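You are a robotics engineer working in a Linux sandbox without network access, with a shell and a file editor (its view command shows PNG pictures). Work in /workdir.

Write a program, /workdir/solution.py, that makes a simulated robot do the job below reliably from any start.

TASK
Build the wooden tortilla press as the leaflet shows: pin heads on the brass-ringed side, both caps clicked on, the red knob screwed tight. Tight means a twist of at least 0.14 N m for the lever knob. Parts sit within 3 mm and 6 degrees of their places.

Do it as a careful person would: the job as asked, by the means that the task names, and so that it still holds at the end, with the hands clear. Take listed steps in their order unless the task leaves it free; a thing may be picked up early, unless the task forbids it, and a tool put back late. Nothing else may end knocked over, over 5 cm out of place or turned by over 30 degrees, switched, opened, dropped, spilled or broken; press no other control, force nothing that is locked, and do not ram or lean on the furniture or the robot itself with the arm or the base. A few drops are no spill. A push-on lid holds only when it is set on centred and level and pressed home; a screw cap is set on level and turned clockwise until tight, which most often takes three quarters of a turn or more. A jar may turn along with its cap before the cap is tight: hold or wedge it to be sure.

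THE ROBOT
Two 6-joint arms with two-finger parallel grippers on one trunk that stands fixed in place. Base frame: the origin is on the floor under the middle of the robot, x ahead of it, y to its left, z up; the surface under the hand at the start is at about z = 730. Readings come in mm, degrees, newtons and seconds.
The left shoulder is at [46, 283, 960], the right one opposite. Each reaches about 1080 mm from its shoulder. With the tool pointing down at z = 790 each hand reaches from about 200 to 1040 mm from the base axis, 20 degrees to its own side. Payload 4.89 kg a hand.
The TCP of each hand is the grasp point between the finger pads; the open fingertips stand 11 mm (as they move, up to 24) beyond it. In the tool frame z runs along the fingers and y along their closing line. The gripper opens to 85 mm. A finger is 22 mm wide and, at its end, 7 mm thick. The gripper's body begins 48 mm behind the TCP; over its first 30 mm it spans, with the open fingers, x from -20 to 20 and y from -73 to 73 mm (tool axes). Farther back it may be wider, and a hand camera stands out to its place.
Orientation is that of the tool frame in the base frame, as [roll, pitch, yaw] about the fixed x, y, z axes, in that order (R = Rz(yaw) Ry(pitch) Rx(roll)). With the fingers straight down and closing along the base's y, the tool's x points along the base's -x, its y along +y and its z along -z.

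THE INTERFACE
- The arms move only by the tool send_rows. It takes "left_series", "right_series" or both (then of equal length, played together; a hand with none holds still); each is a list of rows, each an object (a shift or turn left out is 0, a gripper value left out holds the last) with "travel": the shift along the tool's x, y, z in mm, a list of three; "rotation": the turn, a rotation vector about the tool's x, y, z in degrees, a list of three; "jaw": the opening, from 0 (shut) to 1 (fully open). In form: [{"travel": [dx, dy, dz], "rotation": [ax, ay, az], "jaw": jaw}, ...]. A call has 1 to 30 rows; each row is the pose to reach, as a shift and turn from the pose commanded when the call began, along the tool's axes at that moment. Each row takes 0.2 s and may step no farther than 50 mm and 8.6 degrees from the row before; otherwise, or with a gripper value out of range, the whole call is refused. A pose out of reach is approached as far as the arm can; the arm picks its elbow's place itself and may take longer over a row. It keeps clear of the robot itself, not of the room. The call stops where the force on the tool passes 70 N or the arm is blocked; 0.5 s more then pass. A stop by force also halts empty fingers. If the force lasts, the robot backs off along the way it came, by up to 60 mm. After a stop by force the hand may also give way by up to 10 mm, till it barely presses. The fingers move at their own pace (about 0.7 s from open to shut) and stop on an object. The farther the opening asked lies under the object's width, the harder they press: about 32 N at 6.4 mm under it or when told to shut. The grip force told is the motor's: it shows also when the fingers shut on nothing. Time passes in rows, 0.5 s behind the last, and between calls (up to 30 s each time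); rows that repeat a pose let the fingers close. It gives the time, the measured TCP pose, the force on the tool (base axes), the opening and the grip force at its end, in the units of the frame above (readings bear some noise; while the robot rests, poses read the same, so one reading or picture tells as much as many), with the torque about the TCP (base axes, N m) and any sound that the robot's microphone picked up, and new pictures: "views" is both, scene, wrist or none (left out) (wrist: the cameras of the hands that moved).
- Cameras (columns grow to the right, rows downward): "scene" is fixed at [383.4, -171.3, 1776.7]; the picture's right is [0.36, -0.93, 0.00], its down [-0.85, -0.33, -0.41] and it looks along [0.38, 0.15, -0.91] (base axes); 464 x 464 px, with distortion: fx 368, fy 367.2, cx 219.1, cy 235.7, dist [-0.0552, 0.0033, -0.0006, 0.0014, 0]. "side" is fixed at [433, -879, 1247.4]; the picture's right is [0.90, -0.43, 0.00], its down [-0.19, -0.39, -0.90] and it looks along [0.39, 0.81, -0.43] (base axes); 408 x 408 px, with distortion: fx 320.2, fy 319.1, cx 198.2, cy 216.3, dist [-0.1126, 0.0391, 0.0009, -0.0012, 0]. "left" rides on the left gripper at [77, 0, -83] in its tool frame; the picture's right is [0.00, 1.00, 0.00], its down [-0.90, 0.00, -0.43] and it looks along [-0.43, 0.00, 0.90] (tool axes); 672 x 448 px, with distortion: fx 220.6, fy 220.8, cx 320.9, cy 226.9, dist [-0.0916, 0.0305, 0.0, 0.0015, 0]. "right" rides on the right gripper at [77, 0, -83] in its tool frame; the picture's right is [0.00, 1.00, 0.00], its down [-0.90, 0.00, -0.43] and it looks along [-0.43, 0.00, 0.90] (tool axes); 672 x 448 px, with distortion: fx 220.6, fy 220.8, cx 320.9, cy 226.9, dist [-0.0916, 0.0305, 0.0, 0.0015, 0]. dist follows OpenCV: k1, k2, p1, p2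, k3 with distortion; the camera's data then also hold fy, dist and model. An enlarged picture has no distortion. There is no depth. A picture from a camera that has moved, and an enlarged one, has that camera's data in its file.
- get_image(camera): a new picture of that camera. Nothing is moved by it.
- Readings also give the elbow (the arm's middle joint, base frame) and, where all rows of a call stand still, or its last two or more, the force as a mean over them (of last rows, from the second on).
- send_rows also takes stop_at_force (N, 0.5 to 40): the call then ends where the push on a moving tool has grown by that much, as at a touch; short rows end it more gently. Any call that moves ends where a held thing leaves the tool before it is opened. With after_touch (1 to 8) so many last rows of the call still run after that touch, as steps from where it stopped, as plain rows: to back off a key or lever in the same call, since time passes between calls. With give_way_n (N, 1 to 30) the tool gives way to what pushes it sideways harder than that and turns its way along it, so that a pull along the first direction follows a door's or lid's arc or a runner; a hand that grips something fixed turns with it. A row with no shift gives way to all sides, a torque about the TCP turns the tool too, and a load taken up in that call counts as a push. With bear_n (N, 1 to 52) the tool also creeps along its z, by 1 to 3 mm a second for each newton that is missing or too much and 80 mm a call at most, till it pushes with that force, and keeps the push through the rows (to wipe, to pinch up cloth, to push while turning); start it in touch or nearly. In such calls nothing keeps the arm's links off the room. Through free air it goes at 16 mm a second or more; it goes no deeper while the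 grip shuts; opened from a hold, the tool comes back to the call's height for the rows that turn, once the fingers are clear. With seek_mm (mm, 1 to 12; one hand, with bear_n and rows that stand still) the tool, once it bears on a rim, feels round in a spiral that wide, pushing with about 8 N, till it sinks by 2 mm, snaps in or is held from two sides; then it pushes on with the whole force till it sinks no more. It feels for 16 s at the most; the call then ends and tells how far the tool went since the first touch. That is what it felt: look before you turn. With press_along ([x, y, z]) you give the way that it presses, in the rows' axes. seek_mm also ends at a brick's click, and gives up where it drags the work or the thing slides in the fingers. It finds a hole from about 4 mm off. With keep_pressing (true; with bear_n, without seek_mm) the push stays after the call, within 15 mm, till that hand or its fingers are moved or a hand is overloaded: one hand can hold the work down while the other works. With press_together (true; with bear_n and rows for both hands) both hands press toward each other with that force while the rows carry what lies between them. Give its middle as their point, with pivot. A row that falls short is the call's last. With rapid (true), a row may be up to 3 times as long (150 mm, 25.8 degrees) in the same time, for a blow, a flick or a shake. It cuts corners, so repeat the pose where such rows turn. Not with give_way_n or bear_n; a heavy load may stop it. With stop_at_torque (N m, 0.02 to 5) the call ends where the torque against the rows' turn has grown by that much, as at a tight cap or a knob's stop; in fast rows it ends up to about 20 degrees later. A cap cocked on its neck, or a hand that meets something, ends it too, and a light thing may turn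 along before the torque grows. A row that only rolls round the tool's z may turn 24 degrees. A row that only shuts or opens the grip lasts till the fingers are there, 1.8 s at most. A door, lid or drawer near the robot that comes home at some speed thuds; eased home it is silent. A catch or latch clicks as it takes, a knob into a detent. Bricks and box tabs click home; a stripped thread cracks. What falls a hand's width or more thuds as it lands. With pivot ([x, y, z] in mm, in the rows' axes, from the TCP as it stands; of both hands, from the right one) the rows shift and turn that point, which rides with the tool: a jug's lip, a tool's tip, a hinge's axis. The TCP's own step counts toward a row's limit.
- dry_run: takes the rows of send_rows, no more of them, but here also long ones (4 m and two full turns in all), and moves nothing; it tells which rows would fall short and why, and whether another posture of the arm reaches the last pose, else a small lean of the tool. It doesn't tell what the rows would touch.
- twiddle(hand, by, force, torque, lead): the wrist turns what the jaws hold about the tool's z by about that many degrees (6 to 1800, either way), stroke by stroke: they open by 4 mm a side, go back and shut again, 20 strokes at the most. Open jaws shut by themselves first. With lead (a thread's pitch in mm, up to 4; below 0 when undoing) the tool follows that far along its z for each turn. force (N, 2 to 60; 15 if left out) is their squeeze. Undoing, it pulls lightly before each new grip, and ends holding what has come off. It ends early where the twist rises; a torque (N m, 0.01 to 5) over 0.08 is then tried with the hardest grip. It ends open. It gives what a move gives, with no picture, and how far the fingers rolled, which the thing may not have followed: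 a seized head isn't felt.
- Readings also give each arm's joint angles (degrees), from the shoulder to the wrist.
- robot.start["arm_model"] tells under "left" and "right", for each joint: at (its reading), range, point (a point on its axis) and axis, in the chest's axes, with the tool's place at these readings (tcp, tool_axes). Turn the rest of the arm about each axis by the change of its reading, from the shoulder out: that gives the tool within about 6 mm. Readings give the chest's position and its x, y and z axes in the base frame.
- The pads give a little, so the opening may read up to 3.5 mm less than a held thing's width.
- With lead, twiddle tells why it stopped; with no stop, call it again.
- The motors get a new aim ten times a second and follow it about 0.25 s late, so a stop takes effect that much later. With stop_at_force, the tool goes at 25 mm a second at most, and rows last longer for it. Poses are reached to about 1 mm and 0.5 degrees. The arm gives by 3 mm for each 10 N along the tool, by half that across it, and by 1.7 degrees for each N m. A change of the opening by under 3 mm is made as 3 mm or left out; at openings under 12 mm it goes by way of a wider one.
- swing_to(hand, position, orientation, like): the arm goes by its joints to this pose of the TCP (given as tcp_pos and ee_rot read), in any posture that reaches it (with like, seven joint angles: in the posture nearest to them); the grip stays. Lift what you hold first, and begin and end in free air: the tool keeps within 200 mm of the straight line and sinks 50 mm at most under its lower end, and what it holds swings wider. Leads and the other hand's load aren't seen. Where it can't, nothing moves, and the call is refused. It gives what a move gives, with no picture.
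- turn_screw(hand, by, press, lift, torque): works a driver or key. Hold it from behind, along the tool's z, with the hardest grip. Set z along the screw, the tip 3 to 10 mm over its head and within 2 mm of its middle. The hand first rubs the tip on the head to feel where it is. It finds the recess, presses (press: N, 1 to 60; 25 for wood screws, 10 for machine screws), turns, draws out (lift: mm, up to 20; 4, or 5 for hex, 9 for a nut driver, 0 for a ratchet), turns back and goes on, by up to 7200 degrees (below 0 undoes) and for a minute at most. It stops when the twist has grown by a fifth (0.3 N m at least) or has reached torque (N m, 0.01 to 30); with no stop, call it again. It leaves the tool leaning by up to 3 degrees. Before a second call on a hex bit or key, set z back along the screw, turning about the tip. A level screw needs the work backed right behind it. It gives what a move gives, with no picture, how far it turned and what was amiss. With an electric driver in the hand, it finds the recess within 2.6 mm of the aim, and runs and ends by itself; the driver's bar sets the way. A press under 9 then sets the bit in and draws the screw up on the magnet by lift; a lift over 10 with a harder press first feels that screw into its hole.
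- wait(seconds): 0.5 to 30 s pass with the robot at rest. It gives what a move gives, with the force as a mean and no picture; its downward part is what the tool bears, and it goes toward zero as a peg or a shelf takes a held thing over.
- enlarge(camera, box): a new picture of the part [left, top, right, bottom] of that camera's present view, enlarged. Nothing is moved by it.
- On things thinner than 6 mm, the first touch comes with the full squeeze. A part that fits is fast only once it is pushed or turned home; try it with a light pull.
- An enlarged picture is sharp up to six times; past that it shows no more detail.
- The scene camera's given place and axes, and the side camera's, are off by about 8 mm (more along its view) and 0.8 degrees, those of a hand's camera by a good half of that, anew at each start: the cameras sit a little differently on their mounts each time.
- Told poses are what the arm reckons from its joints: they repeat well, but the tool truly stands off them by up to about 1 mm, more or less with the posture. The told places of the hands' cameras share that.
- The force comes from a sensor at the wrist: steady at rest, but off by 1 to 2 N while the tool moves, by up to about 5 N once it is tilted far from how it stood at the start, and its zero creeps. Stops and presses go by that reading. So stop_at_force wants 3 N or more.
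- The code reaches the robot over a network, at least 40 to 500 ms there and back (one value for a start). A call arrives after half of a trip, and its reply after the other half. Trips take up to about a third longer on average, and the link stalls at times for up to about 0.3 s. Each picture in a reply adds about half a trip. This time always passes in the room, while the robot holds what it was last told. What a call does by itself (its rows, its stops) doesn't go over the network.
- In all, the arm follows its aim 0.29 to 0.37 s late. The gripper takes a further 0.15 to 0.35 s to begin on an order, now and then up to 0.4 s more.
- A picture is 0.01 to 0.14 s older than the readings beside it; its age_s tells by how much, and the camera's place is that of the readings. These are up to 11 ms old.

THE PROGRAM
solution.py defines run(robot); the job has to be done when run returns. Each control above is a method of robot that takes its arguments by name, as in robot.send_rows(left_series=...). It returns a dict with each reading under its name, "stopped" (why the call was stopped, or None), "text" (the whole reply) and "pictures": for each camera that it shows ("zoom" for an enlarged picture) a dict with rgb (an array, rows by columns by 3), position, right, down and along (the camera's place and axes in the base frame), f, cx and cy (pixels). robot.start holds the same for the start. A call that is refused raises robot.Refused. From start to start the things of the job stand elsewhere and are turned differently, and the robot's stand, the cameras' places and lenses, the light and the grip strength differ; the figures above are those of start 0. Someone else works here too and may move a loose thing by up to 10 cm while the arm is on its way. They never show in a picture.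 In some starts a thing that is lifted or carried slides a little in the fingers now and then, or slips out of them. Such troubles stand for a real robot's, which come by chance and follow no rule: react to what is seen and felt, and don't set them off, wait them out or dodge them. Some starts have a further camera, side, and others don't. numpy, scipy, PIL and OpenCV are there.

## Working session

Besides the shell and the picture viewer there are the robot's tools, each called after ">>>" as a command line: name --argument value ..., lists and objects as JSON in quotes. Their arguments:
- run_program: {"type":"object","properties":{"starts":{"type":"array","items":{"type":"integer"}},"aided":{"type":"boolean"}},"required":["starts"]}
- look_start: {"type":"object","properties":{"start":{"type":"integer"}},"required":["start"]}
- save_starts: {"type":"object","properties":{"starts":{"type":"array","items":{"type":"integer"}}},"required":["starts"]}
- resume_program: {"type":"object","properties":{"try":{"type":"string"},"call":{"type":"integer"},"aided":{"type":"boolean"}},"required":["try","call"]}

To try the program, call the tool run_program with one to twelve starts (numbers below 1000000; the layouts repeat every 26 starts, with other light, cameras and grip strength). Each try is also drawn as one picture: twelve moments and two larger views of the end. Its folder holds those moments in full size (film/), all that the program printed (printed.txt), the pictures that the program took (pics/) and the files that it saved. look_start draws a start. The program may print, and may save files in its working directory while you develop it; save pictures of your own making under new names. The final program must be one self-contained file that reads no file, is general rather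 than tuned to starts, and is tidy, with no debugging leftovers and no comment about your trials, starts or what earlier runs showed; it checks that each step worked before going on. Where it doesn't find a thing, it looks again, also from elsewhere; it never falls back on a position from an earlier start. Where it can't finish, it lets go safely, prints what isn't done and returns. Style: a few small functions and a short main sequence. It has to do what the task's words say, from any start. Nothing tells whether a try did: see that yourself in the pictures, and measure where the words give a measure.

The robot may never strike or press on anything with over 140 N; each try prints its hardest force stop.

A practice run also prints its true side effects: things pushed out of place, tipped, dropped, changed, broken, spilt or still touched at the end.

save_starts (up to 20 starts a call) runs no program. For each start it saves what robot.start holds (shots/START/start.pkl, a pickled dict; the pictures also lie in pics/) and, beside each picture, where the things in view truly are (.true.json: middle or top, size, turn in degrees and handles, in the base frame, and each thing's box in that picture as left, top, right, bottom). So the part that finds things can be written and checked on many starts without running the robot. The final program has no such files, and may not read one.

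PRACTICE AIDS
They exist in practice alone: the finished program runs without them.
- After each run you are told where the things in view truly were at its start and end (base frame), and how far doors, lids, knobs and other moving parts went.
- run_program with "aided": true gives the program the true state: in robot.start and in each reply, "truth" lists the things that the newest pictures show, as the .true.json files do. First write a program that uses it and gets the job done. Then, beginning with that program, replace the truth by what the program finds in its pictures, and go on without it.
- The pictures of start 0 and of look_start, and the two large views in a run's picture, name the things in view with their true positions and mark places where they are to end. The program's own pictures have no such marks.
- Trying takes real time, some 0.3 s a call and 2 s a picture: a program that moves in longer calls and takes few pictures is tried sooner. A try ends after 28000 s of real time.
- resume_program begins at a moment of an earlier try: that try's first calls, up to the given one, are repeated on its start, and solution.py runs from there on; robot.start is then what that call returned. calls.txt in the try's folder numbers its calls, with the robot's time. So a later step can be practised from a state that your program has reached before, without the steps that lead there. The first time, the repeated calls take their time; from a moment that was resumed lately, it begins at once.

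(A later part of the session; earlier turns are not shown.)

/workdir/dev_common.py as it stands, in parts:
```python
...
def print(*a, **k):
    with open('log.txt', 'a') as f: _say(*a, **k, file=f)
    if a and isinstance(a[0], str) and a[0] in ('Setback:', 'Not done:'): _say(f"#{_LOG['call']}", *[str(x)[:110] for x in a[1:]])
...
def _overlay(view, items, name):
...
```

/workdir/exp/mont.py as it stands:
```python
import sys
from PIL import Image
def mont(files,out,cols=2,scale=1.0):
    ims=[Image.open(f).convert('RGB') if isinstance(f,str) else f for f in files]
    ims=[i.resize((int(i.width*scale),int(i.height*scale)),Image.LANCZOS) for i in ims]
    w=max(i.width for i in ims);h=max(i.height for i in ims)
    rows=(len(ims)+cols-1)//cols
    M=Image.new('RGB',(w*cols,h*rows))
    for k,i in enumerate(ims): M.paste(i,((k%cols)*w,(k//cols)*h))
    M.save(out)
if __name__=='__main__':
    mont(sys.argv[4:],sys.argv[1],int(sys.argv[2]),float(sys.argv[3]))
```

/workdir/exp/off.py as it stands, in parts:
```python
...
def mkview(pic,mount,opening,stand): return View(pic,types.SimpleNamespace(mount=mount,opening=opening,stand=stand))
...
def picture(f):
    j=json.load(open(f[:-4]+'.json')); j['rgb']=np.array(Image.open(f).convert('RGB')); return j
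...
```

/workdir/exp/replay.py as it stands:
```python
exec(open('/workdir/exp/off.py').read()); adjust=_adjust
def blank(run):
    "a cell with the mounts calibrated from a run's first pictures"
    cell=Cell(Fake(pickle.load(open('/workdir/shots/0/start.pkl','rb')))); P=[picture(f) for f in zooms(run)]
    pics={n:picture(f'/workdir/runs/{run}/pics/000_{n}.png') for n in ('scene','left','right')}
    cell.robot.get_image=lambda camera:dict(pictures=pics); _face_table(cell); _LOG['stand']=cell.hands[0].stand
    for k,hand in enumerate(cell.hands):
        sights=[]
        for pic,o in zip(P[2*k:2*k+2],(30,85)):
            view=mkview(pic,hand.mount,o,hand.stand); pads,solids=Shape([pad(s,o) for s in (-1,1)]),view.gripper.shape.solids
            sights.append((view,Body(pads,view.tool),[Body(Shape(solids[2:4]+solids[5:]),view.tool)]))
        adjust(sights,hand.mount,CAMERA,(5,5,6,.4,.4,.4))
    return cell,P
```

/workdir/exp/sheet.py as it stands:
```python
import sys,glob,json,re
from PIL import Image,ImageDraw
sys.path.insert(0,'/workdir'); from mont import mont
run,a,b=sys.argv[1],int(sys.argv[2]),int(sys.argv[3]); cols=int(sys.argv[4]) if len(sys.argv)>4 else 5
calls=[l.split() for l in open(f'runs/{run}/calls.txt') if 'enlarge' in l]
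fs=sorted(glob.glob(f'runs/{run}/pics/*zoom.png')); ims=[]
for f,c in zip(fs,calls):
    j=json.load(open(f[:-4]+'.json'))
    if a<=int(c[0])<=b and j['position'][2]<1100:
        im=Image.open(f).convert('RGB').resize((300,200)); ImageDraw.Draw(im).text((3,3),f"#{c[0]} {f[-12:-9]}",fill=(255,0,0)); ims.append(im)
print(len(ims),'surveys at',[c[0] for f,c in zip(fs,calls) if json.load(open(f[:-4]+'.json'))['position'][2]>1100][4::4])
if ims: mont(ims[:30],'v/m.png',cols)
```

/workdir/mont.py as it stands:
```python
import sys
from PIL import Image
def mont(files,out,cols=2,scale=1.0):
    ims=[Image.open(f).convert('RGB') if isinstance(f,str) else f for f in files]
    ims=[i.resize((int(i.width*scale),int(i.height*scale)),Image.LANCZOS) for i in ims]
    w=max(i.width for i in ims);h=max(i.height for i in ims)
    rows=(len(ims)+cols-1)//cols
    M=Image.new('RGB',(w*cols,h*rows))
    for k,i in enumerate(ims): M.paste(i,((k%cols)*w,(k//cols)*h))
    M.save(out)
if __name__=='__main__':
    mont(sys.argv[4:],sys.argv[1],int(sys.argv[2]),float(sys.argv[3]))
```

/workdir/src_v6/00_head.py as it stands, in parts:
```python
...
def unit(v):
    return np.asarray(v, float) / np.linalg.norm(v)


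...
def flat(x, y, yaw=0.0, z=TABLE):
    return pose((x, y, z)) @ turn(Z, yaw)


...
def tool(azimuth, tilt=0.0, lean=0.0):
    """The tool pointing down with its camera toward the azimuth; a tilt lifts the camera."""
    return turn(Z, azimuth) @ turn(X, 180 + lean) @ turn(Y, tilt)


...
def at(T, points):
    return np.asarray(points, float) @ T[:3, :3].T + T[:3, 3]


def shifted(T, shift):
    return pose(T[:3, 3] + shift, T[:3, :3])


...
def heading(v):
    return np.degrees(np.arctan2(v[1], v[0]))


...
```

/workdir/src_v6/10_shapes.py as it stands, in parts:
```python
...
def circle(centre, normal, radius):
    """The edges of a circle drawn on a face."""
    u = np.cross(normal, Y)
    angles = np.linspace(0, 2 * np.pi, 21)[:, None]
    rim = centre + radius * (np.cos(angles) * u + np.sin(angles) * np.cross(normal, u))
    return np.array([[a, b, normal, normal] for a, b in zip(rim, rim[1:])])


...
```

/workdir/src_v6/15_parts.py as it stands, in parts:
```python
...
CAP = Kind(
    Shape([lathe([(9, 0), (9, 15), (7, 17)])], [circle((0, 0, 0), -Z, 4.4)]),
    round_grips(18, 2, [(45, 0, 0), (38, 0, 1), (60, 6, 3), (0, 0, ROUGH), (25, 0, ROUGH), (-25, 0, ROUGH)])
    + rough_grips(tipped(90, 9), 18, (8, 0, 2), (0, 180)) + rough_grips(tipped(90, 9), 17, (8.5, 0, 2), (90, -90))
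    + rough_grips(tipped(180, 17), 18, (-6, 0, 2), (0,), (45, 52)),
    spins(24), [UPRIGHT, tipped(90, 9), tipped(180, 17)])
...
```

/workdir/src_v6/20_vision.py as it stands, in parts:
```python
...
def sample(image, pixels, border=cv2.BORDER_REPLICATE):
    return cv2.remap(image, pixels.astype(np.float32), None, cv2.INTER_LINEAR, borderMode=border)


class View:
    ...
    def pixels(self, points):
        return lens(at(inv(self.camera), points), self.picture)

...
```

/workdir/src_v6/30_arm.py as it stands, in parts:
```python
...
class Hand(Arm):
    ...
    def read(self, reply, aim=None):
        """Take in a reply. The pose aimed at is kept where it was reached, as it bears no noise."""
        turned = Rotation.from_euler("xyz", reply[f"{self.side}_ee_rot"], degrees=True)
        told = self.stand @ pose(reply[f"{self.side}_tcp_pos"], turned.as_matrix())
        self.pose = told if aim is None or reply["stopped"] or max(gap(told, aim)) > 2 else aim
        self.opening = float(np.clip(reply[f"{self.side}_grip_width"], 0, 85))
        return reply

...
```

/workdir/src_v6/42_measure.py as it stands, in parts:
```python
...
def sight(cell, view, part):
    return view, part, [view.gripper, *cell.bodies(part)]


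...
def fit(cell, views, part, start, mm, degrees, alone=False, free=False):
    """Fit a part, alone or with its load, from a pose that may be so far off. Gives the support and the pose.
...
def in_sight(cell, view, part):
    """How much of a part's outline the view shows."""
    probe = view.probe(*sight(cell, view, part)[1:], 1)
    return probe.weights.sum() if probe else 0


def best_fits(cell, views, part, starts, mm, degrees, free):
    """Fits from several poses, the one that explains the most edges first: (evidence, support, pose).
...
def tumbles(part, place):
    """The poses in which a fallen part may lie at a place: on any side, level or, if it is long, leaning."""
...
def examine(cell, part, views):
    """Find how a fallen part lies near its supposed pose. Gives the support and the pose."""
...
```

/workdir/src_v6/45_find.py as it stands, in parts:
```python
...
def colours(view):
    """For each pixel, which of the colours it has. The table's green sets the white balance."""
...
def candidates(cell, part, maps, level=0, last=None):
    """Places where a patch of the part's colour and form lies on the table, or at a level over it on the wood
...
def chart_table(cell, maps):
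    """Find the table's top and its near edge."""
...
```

View /workdir/v/m.png

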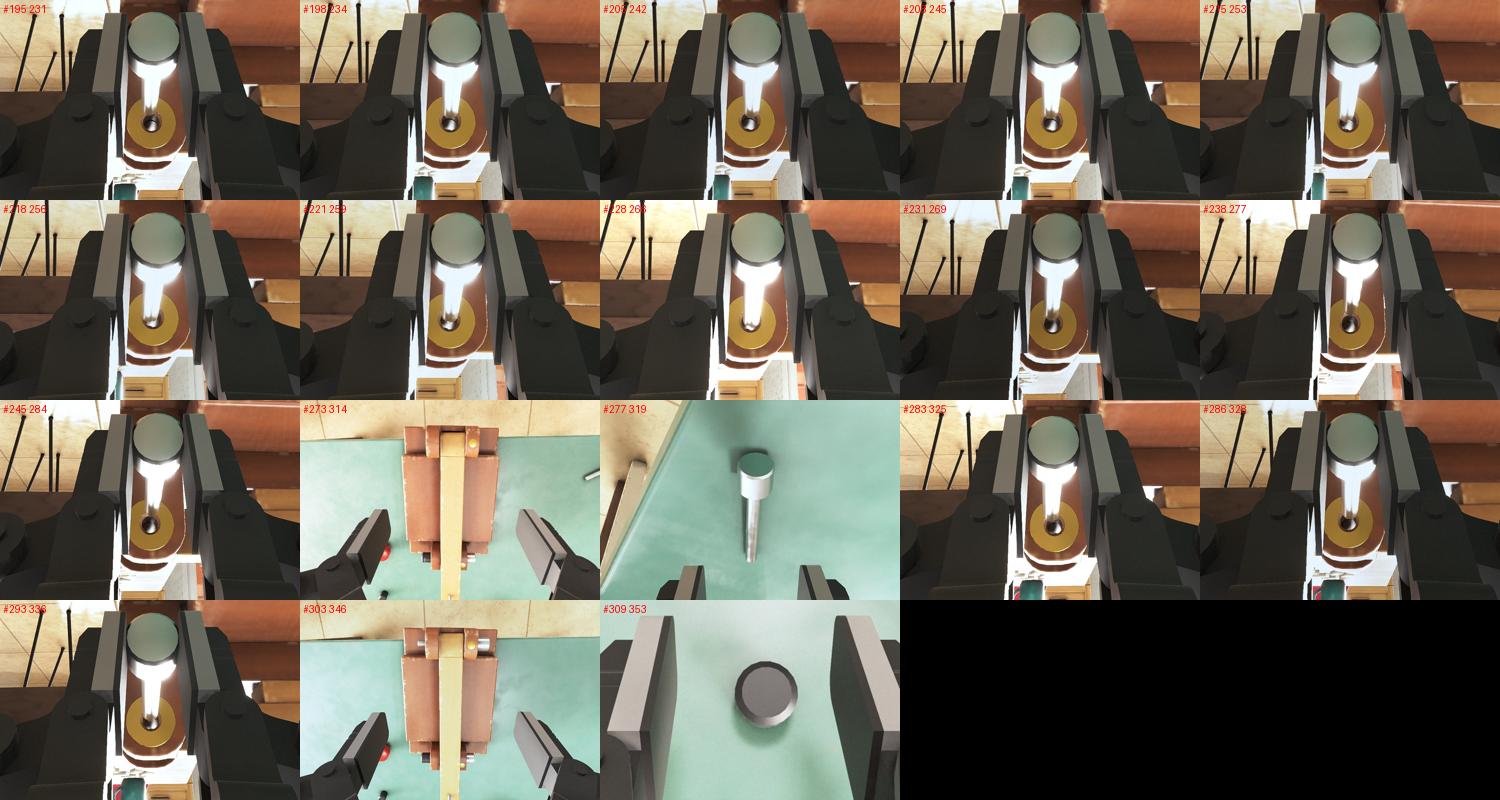

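```bash
cd /workdir; export OMP_NUM_THREADS=1 OPENBLAS_NUM_THREADS=1; cat > exp/n16.py <<'E'
exec(open('/workdir/exp/replay.py').read())
run='040_start230'
z=zooms; zooms=lambda r:z(r)[:8]
cell,P=blank(run); zooms=z
cap=cell.parts[3]
v=mkview(picture(f'runs/{run}/pics/353_zoom.png'),cell.hands[1].mount,34,cell.hands[1].stand)
print(v.tool.round(2))
for c in ((973,-279),(686,-383)):
    T=flat(*at(cell.hands[0].stand,(*c,730))[:2]); cap.pose=T; print(T[:3,3],v.pixels(T[None,:3,3]))
    s,T=fit(cell,[v],cap,T,4,3); print(s,T[:3,3])
    if s!=.5: _overlay(v,[sight(cell,v,cap)[1:]+((255,255,0),)],'v/m.png')
E
python exp/n16.py; python exp/sheet.py 040_start230 300 345; cp v/m.png v/m2.png; python exp/n16.py >/dev/null; python mont.py v/m3.png 1 1 v/m.png v/m2.png
```

```text
[[   0.35    0.87    0.35  363.51]
 [   0.62   -0.49    0.61 -231.78]
 [   0.71    0.01   -0.71  801.86]
 [   0.      0.      0.      1.  ]]
[ 372.57 -224.42  730.  ] [[358.46 228.38]]
0.9417330100260026 [ 374.1  -223.95  729.82]
[  86.95 -332.17  730.  ] [[-2150.08  3385.09]]
0.5 [  86.95 -332.17  730.  ]
7 surveys at ['22', '260', '316']
```

View /workdir/v/m3.png

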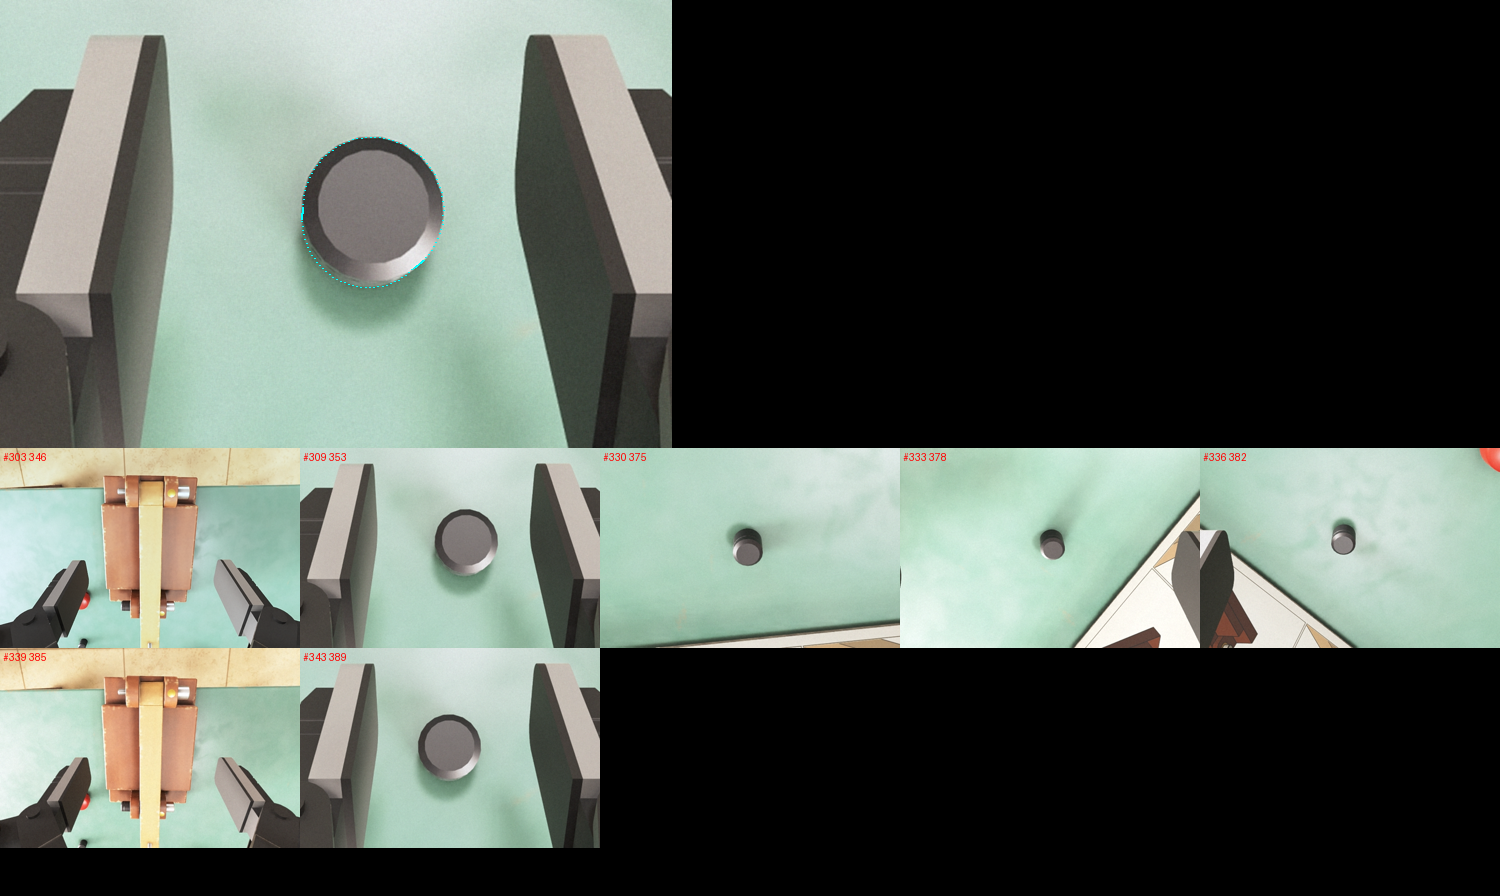

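```bash
cd /workdir; sed -n 303,318p runs/040_start230/calls.txt | tr '\n' ';'
```

```text
303 714.6 s enlarge;304 722.1 s send_rows;305 724.5 s send_rows;306 731.7 s send_rows;307 737.0 s send_rows;308 738.4 s wait;309 738.8 s enlarge;310 740.6 s send_rows;311 742.4 s send_rows;312 749.5 s send_rows;313 754.8 s send_rows;314 759.6 s send_rows;315 761.0 s wait;316 761.3 s enlarge;317 764.6 s send_rows;318 765.9 s wait;
```

```bash
cd /workdir; export OMP_NUM_THREADS=1 OPENBLAS_NUM_THREADS=1; cat >> exp/n16.py <<'E'
T0=flat(374.1,-223.95)
for r in (3,4,5,6,7,8,10):
    print(r,[round(float(fit(cell,[v],cap,shifted(T0,(r*np.cos(a),r*np.sin(a),0)),4,3)[0]),2) for a in np.arange(8)*np.pi/4])
zooms=lambda r:z(r)[:8]
__name__='x'
Z_=z(run); calls=[l.split()[0] for l in open(f'runs/{run}/calls.txt') if 'enlarge' in l]
i=calls.index('260'); maps=[]
for f,h in zip(Z_[i:i+4],(0,0,1,1)):
    w=mkview(picture(f),cell.hands[h].mount,85,cell.hands[h].stand); maps.append((w,colours(w)))
chart_table(cell,maps); cap.pose=None
for score,T in candidates(cell,cap,maps):
    cap.pose=T
    shown = sorted(((in_sight(cell, view, cap), view) for view, _ in maps), key=first, reverse=True)
    print(round(score,2),T[:3,3].round(1),[(round(float(s),2),P[:3,3].round(1)) for s,P in [fit(cell, [view], cap, T, 4, 3) for amount, view in shown[:2] if amount]])
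E
python exp/n16.py
```

```text
[[   0.35    0.87    0.35  363.51]
 [   0.62   -0.49    0.61 -231.78]
 [   0.71    0.01   -0.71  801.86]
 [   0.      0.      0.      1.  ]]
[ 372.57 -224.42  730.  ] [[358.46 228.38]]
0.9417330100260026 [ 374.1  -223.95  729.82]
[  86.95 -332.17  730.  ] [[-2150.08  3385.09]]
0.5 [  86.95 -332.17  730.  ]
3 [0.94, 0.94, 0.94, 0.94, 0.94, 0.94, 0.94, 0.94]
4 [0.94, 0.94, 0.94, 0.94, 0.94, 0.94, 0.94, 0.94]
5 [0.94, 0.94, 0.94, 0.94, 0.94, 0.94, 0.94, 0.94]
6 [0.94, 0.94, 0.94, 0.94, 0.59, 0.94, 0.94, 0.94]
7 [0.49, 0.26, 0.94, 0.95, 0.57, 0.94, 0.35, 0.49]
8 [0.46, 0.28, 0.27, 0.52, 0.44, 0.4, 0.48, 0.54]
10 [0.15, 0.94, 0.08, 0.14, 0.45, 0.41, 0.53, 0.17]
1.12 [ 367.5 -222.5  730. ] [(0.48, array([ 370.2, -223.9,  730.1])), (0.73, array([ 368.1, -224.4,  730. ]))]
0.5 [ 382.5 -230.   730. ] [(0.52, array([ 380.7, -231.9,  730. ])), (0.3, array([ 383.2, -231.3,  730. ]))]
0.44 [ 352.5 -230.   730. ] [(0.28, array([ 352.5, -230.1,  730. ])), (0.51, array([ 352.6, -229.9,  730. ]))]
```

```bash
cd /workdir; python exp/sheet.py 040_start218 215 350; cp v/m.png v/m2.png; python exp/sheet.py 040_start220 180 320; python mont.py v/m3.png 1 1 v/m2.png v/m.png
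```

```text
19 surveys at ['22', '237', '274', '311']
23 surveys at ['22', '202', '241', '277']
```

View /workdir/v/m3.png

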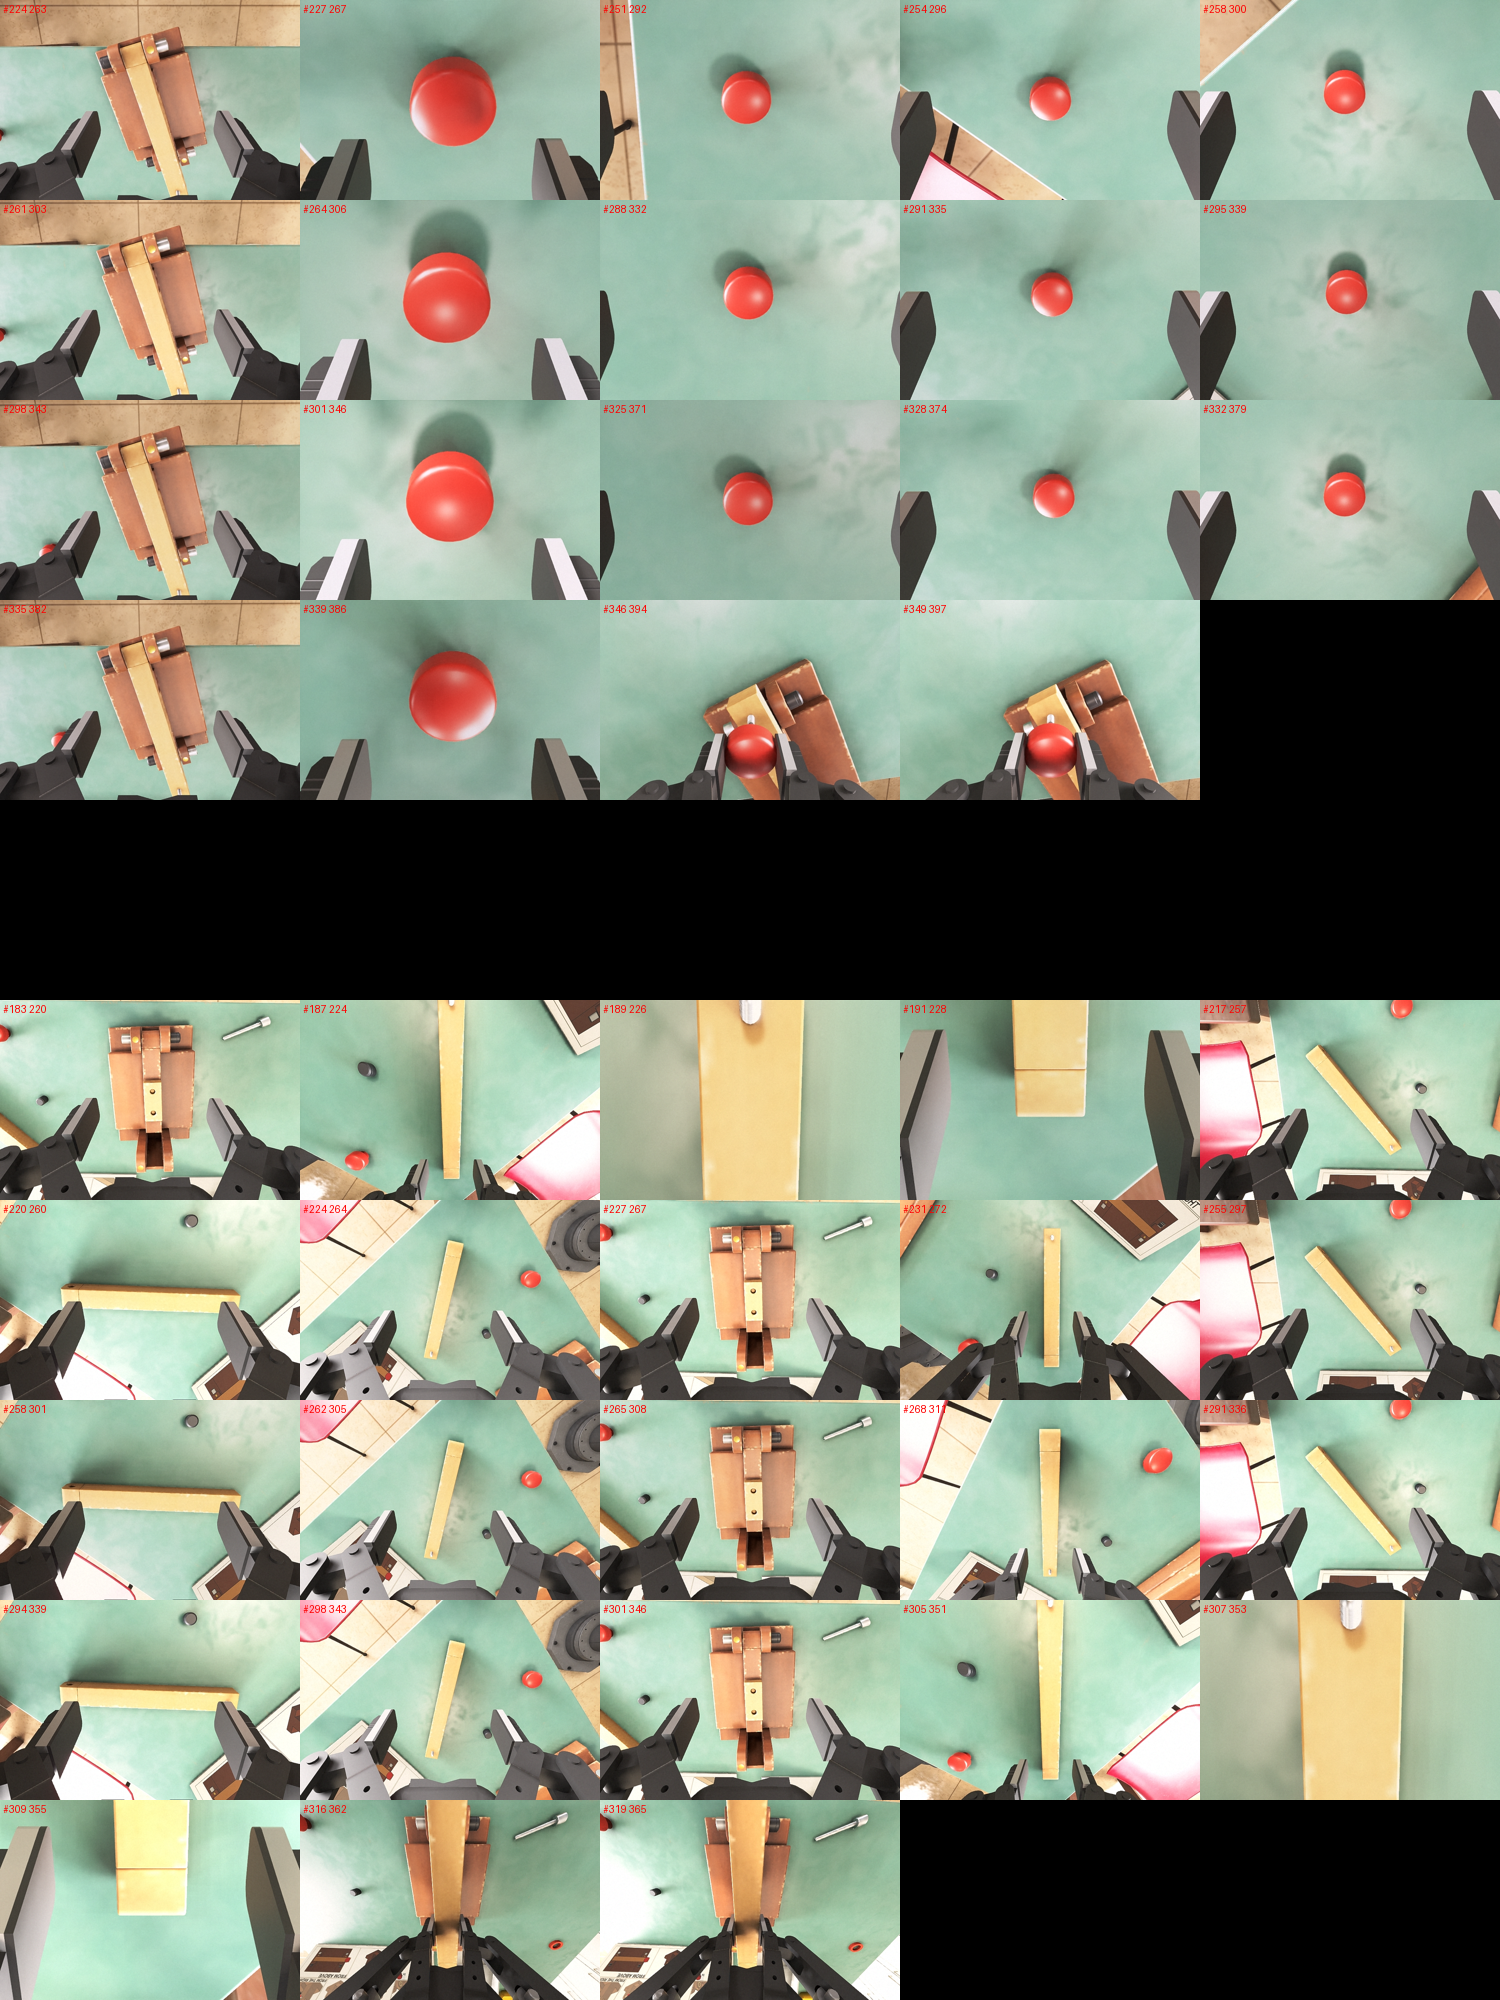

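```bash
cd /workdir; export OMP_NUM_THREADS=1 OPENBLAS_NUM_THREADS=1; cat > exp/n17.py <<'E'
exec(open('/workdir/exp/replay.py').read()); examine=_examine
run='040_start220'
z=zooms; zooms=lambda r:z(r)[:8]
cell,P=blank(run); zooms=z
lever=cell.parts[5]; h=cell.hands[1]
Z_=z(run); calls=[l.split()[0] for l in open(f'runs/{run}/calls.txt') if 'enlarge' in l]
def desc(T): return f"c{at(T,lever.shape.centre).round(1)} up{T[2,:3].round(2)} y{heading(T[:3,1]):.1f}"
for c0 in ('202','241','277'):
    i=calls.index(c0); maps=[]
    for f,k in zip(Z_[i:i+4],(0,0,1,1)):
        w=mkview(picture(f),cell.hands[k].mount,85,cell.hands[k].stand); maps.append((w,colours(w)))
    chart_table(cell,maps); lever.pose=None
    score,T=candidates(cell,lever,maps)[0]
    views=[mkview(picture(f),h.mount,85,h.stand) for f in Z_[i+4:i+7]]
    lever.pose=T; s,E_=examine(cell,lever,views); print(c0,round(score,2),desc(T),'->',round(s,2),desc(E_))
    starts=tumbles(lever,T)[0]
    for mm in (8,5,2):
        found=best_fits(cell,views,lever,starts,mm,.8*mm,False); starts=[T for _,_,T in found]
    for e,s,T in found: print('   ',round(e,1),round(s,2),desc(T))
    v=mkview(picture(Z_[i+8]),h.mount,44,h.stand)
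    for e,s,T in found[:4]:
        s,T=fit(cell,[v],lever,T,4,3); print('      close',round(s,2),desc(T))
E
python exp/n17.py
```

```text
Traceback (most recent call last):
  File "/workdir/exp/n17.py", line 1, in <module>
    exec(open('/workdir/exp/replay.py').read()); examine=_examine
                                                         ^^^^^^^^
NameError: name '_examine' is not defined. Did you mean: 'examine'?
```

```bash
cd /workdir; export OMP_NUM_THREADS=1 OPENBLAS_NUM_THREADS=1; sed -i 's/; examine=_examine//' exp/n17.py; python exp/n17.py
```

```text
202 1.08 c[ 247.5 -380.   749. ] up[0. 0. 1.] y38.0 -> 0.91 c[ 247.9 -384.1  749. ] up[ 0. -0. -1.] y37.8
    132.3 0.89 c[ 244.9 -385.8  740.7] up[-0. -0. -1.] y37.9
    107.4 0.83 c[ 261.  -375.2  748.5] up[-0. -0.  1.] y-142.2
    106.3 0.81 c[ 261.1 -375.1  748.4] up[ 0. -0.  1.] y37.8
    106.0 0.85 c[ 258.4 -375.3  740.7] up[ 0. -0. -1.] y-142.2
    -2.4 0.54 c[ 254.1 -385.7  744. ] up[ 1. -0. -0.] y-142.2
    -8.3 0.53 c[ 246.9 -376.6  743.9] up[-1.  0.  0.] y-142.2
    -16.0 0.51 c[ 251.2 -388.   743.5] up[-1.  0.  0.] y37.8
    -22.2 0.5 c[ 243.5 -379.2  743.6] up[1. 0. 0.] y37.8
      close 0.97 c[ 246.3 -386.4  746.6] up[-0. -0. -1.] y37.8
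      close 0.81 c[ 262.2 -374.1  749.3] up[-0. -0.  1.] y-142.1
      close 0.81 c[ 262.1 -374.1  749.4] up[ 0. -0.  1.] y37.9
      close 0.84 c[ 256.7 -378.3  747. ] up[ 0. -0. -1.] y-142.2
241 1.02 c[ 247.5 -380.   749. ] up[0. 0. 1.] y38.0 -> 0.87 c[ 244.4 -388.   749. ] up[0. 0. 1.] y37.8
    132.6 0.89 c[ 247.6 -385.6  747.8] up[-0.  0.  1.] y-142.2
    131.7 0.87 c[ 245.5 -387.2  747.8] up[ 0. -0.  1.] y37.8
    115.1 0.85 c[ 256.3 -376.7  740.3] up[-0. -0. -1.] y37.8
    103.6 0.84 c[ 258.9 -374.4  740.8] up[ 0.  0. -1.] y-142.2
    -12.5 0.52 c[ 254.4 -385.4  743.4] up[ 1. -0. -0.] y-142.2
    -24.0 0.49 c[ 246.7 -376.5  743.3] up[-1.  0.  0.] y-142.2
    -26.3 0.48 c[ 251.  -388.1  742.8] up[-1. -0. -0.] y37.8
    -28.8 0.48 c[ 243.9 -378.8  742.7] up[ 1.  0. -0.] y37.8
      close 0.95 c[ 250.2 -383.9  750.4] up[ 0. -0.  1.] y-142.2
      close 1.0 c[ 249.  -384.9  749.1] up[-0. -0.  1.] y37.8
      close 0.82 c[ 261.1 -375.2  746.5] up[-0.  0. -1.] y37.8
      close 0.82 c[ 254.4 -380.4  746.8] up[ 0. -0. -1.] y-142.1
277 1.15 c[ 247.5 -382.5  749. ] up[0. 0. 1.] y38.0 -> 0.99 c[ 248.6 -384.8  749. ] up[0. 0. 1.] y37.8
    181.5 0.99 c[ 248.6 -384.8  748.8] up[0. 0. 1.] y37.8
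    130.7 0.88 c[ 242.5 -387.5  741.4] up[-0. -0. -1.] y37.8
    128.4 0.9 c[ 250.9 -380.9  741.4] up[ 0.  0. -1.] y-142.2
    112.3 0.85 c[ 261.  -375.1  748.8] up[-0. -0.  1.] y-142.2
    3.7 0.56 c[ 244.6 -378.5  743.7] up[-1. -0.  0.] y-142.2
    0.3 0.55 c[ 251.3 -388.1  743.6] up[ 1.  0. -0.] y-142.2
    -18.3 0.5 c[ 251.  -388.3  743.5] up[-1.  0.  0.] y37.8
    -26.6 0.49 c[ 238.1 -383.5  743.7] up[ 1.  0. -0.] y37.8
      close 0.98 c[ 250.6 -382.9  749.7] up[-0.  0.  1.] y37.8
      close 0.82 c[ 243.3 -388.5  745. ] up[-0. -0. -1.] y37.9
      close 0.88 c[ 252.4 -381.4  744.8] up[ 0.  0. -1.] y-142.1
      close 0.95 c[ 263.  -373.3  749.7] up[-0. -0.  1.] y-142.2
```

```bash
cd /workdir; python exp/sheet.py 038_start125 225 385; cp v/m.png v/m2.png; awk '$1>300 && $1<380 {printf "%s:%s:%s ",$1,$2,substr($4,1,4)}' runs/038_start125/calls.txt
```

```text
23 surveys at ['22', '50', '303']
301:801.7:send 302:803.0:wait 303:803.3:enla 304:806.5:send 305:807.8:wait 306:808.1:enla 307:815.4:send 308:817.1:send 309:820.5:send 310:821.9:wait 311:822.1:enla 312:825.8:send 313:827.1:wait 314:827.4:enla 315:831.1:send 316:832.4:wait 317:832.7:enla 318:837.0:send 319:838.4:wait 320:838.6:enla 321:845.9:send 322:847.6:send 323:848.9:wait 324:849.2:enla 325:858.7:send 326:860.0:wait 327:860.3:enla 328:869.0:send 329:870.2:send 330:871.5:wait 331:871.8:enla 332:873.2:send 333:876.1:send 334:878.3:send 335:885.1:send 336:887.9:send 337:889.9:send 338:891.3:send 339:898.4:send 340:904.2:send 341:905.5:wait 342:905.8:enla 343:907.1:send 344:910.1:send 345:912.0:send 346:919.2:send 347:926.1:send 348:933.1:send 349:934.3:send 350:940.7:send 351:944.9:send 352:946.2:wait 353:946.5:enla 354:948.0:send 355:949.3:wait 356:949.6:enla 357:951.1:send 358:952.3:send 359:955.1:send 360:958.9:send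 361:960.0:send 362:962.0:send 363:963.4:send 364:969.8:send 365:976.9:send 366:978.5:send 367:979.8:wait 368:980.1:enla 369:981.7:send 370:985.7:send 371:987.0:wait 372:987.4:enla 373:988.7:send 374:991.9:send 375:994.1:send 376:1001.2:send 377:1003.0:send 378:1007.4:send 379:1008.7:wait 
```

View /workdir/v/m2.png

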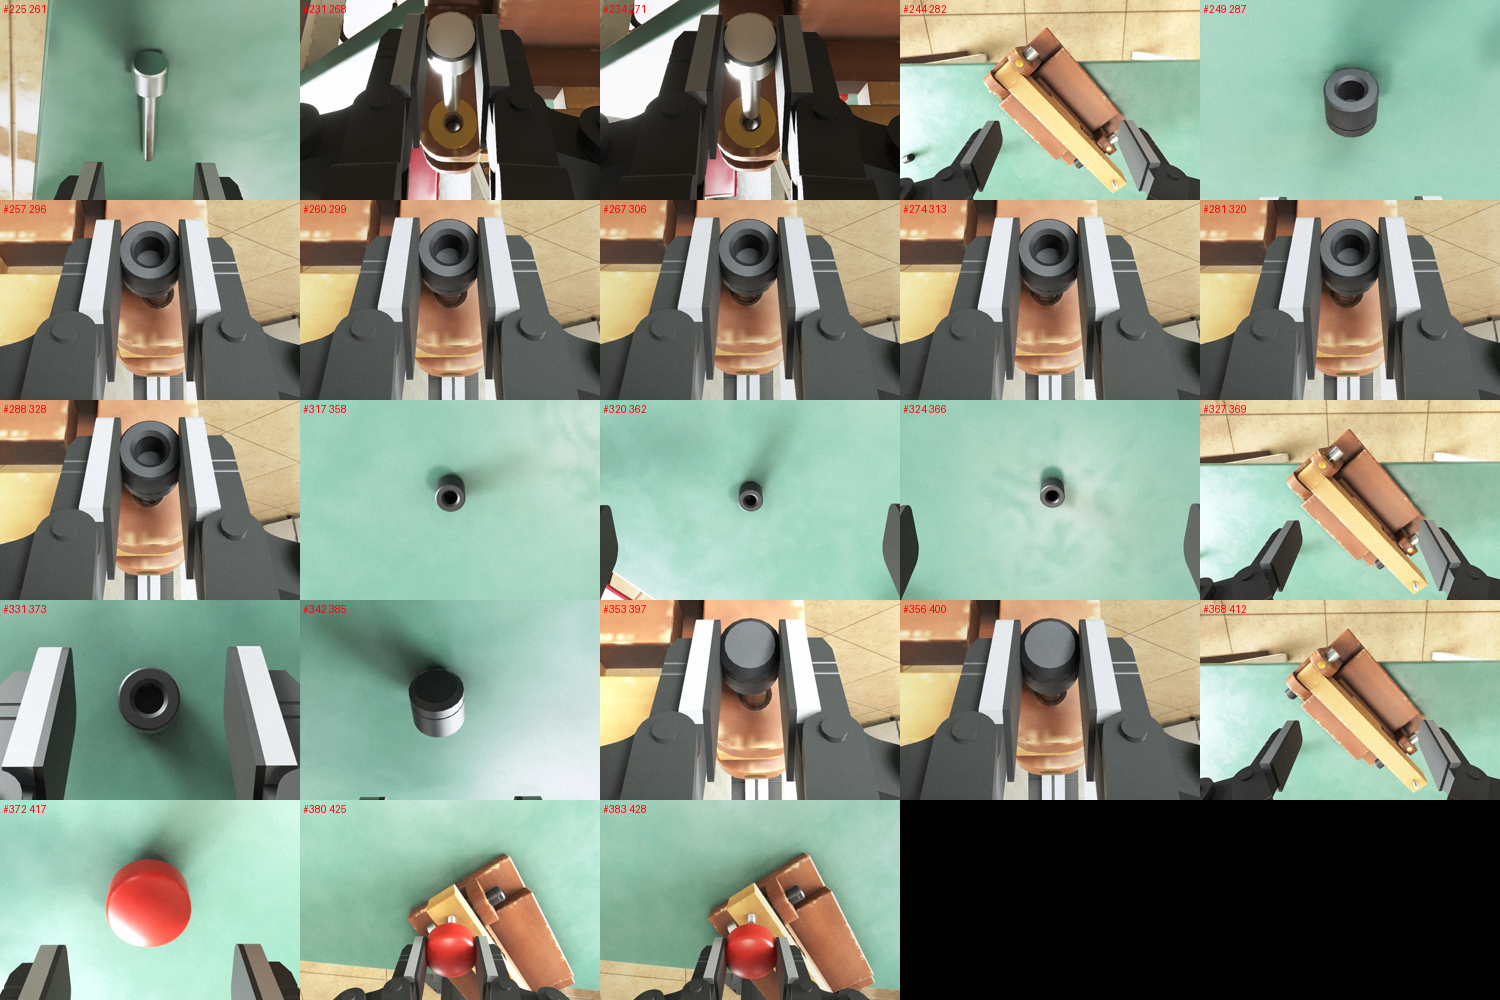

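```bash
cd /workdir; export OMP_NUM_THREADS=1 OPENBLAS_NUM_THREADS=1; python exp/sheet.py 038_start125 36 110; cp v/m.png v/m2.png; cat > exp/n18.py <<'E'
exec(open('/workdir/exp/replay.py').read())
run='038_start125'
z=zooms; zooms=lambda r:z(r)[:8]
cell,P=blank(run); zooms=z
cap=cell.parts[3]; ims=[]
for n in (287,373,385):
    v=mkview(picture(f'runs/{run}/pics/{n}_zoom.png'),cell.hands[1].mount,34,cell.hands[1].stand)
    C=v.camera; d=C[:3,:3]@np.array([(336-v.picture['cx'])/v.picture['f'],(224-v.picture['cy'])/v.picture['f'],1]); c=C[:3,3]+d*(738.5-C[2,3])/d[2]
    print(n,'tool z',v.tool[:3,2].round(2),'ray',unit(d).round(2),c.round())
    for rest in (CAP.rests[0],CAP.rests[2]):
        s,T=fit(cell,[v],cap,flat(*c[:2])@rest,4,3)
        top, ring = at(cap.pose, cap.shape.centre) + 8.5 * Z, circle(0, Z, 1)[:, 0]
        print('  ',round(s,2),T[:3,3].round(1),[round(float(np.median(sample(v.logs, v.pixels(top + radius * ring)[None]))),2) for radius in (0.5,1.5,2.5,3.5,4.5,5.5,6.3)])
        _overlay(v,[sight(cell,v,cap)[1:]+((255,255,0),)],'v/t.png'); ims.append(cv2.imread('v/t.png')[74:374,186:486])
cv2.imwrite('v/m.png',np.hstack(ims))
E
python exp/n18.py; python mont.py v/m3.png 1 0.85 v/m.png v/m2.png
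```

```text
10 surveys at ['22', '50', '303']
287 tool z [-0.19  0.46 -0.87] ray [-0.31  0.73 -0.62] [ 217. -344.  738.]
   0.84 [ 215.  -341.6  729.7] [4.65, 4.63, 4.61, 4.58, 4.61, 4.6, 4.61]
   0.64 [ 215.8 -343.5  746.6] [4.63, 4.62, 4.59, 4.6, 4.6, 4.56, 4.6]
373 tool z [-0.33 -0.62 -0.71] ray [-0.05 -0.1  -0.99] [ 227. -401.  738.]
   0.9 [ 226.8 -400.6  729.7] [3.49, 3.54, 3.53, 3.58, 4.0, 4.29, 4.35]
   0.94 [ 227.  -400.6  746.8] [3.49, 3.55, 3.54, 3.54, 4.06, 4.17, 4.35]
385 tool z [-0.25 -0.43 -0.87] ray [-0.4  -0.68 -0.62] [ 217. -394.  738.]
   0.75 [ 211.3 -394.1  729.8] [4.79, 4.81, 4.81, 4.73, 4.77, 4.85, 4.88]
   0.55 [ 212.2 -392.5  746.6] [4.8, 4.66, 4.71, 4.81, 4.84, 4.83, 4.72]
```

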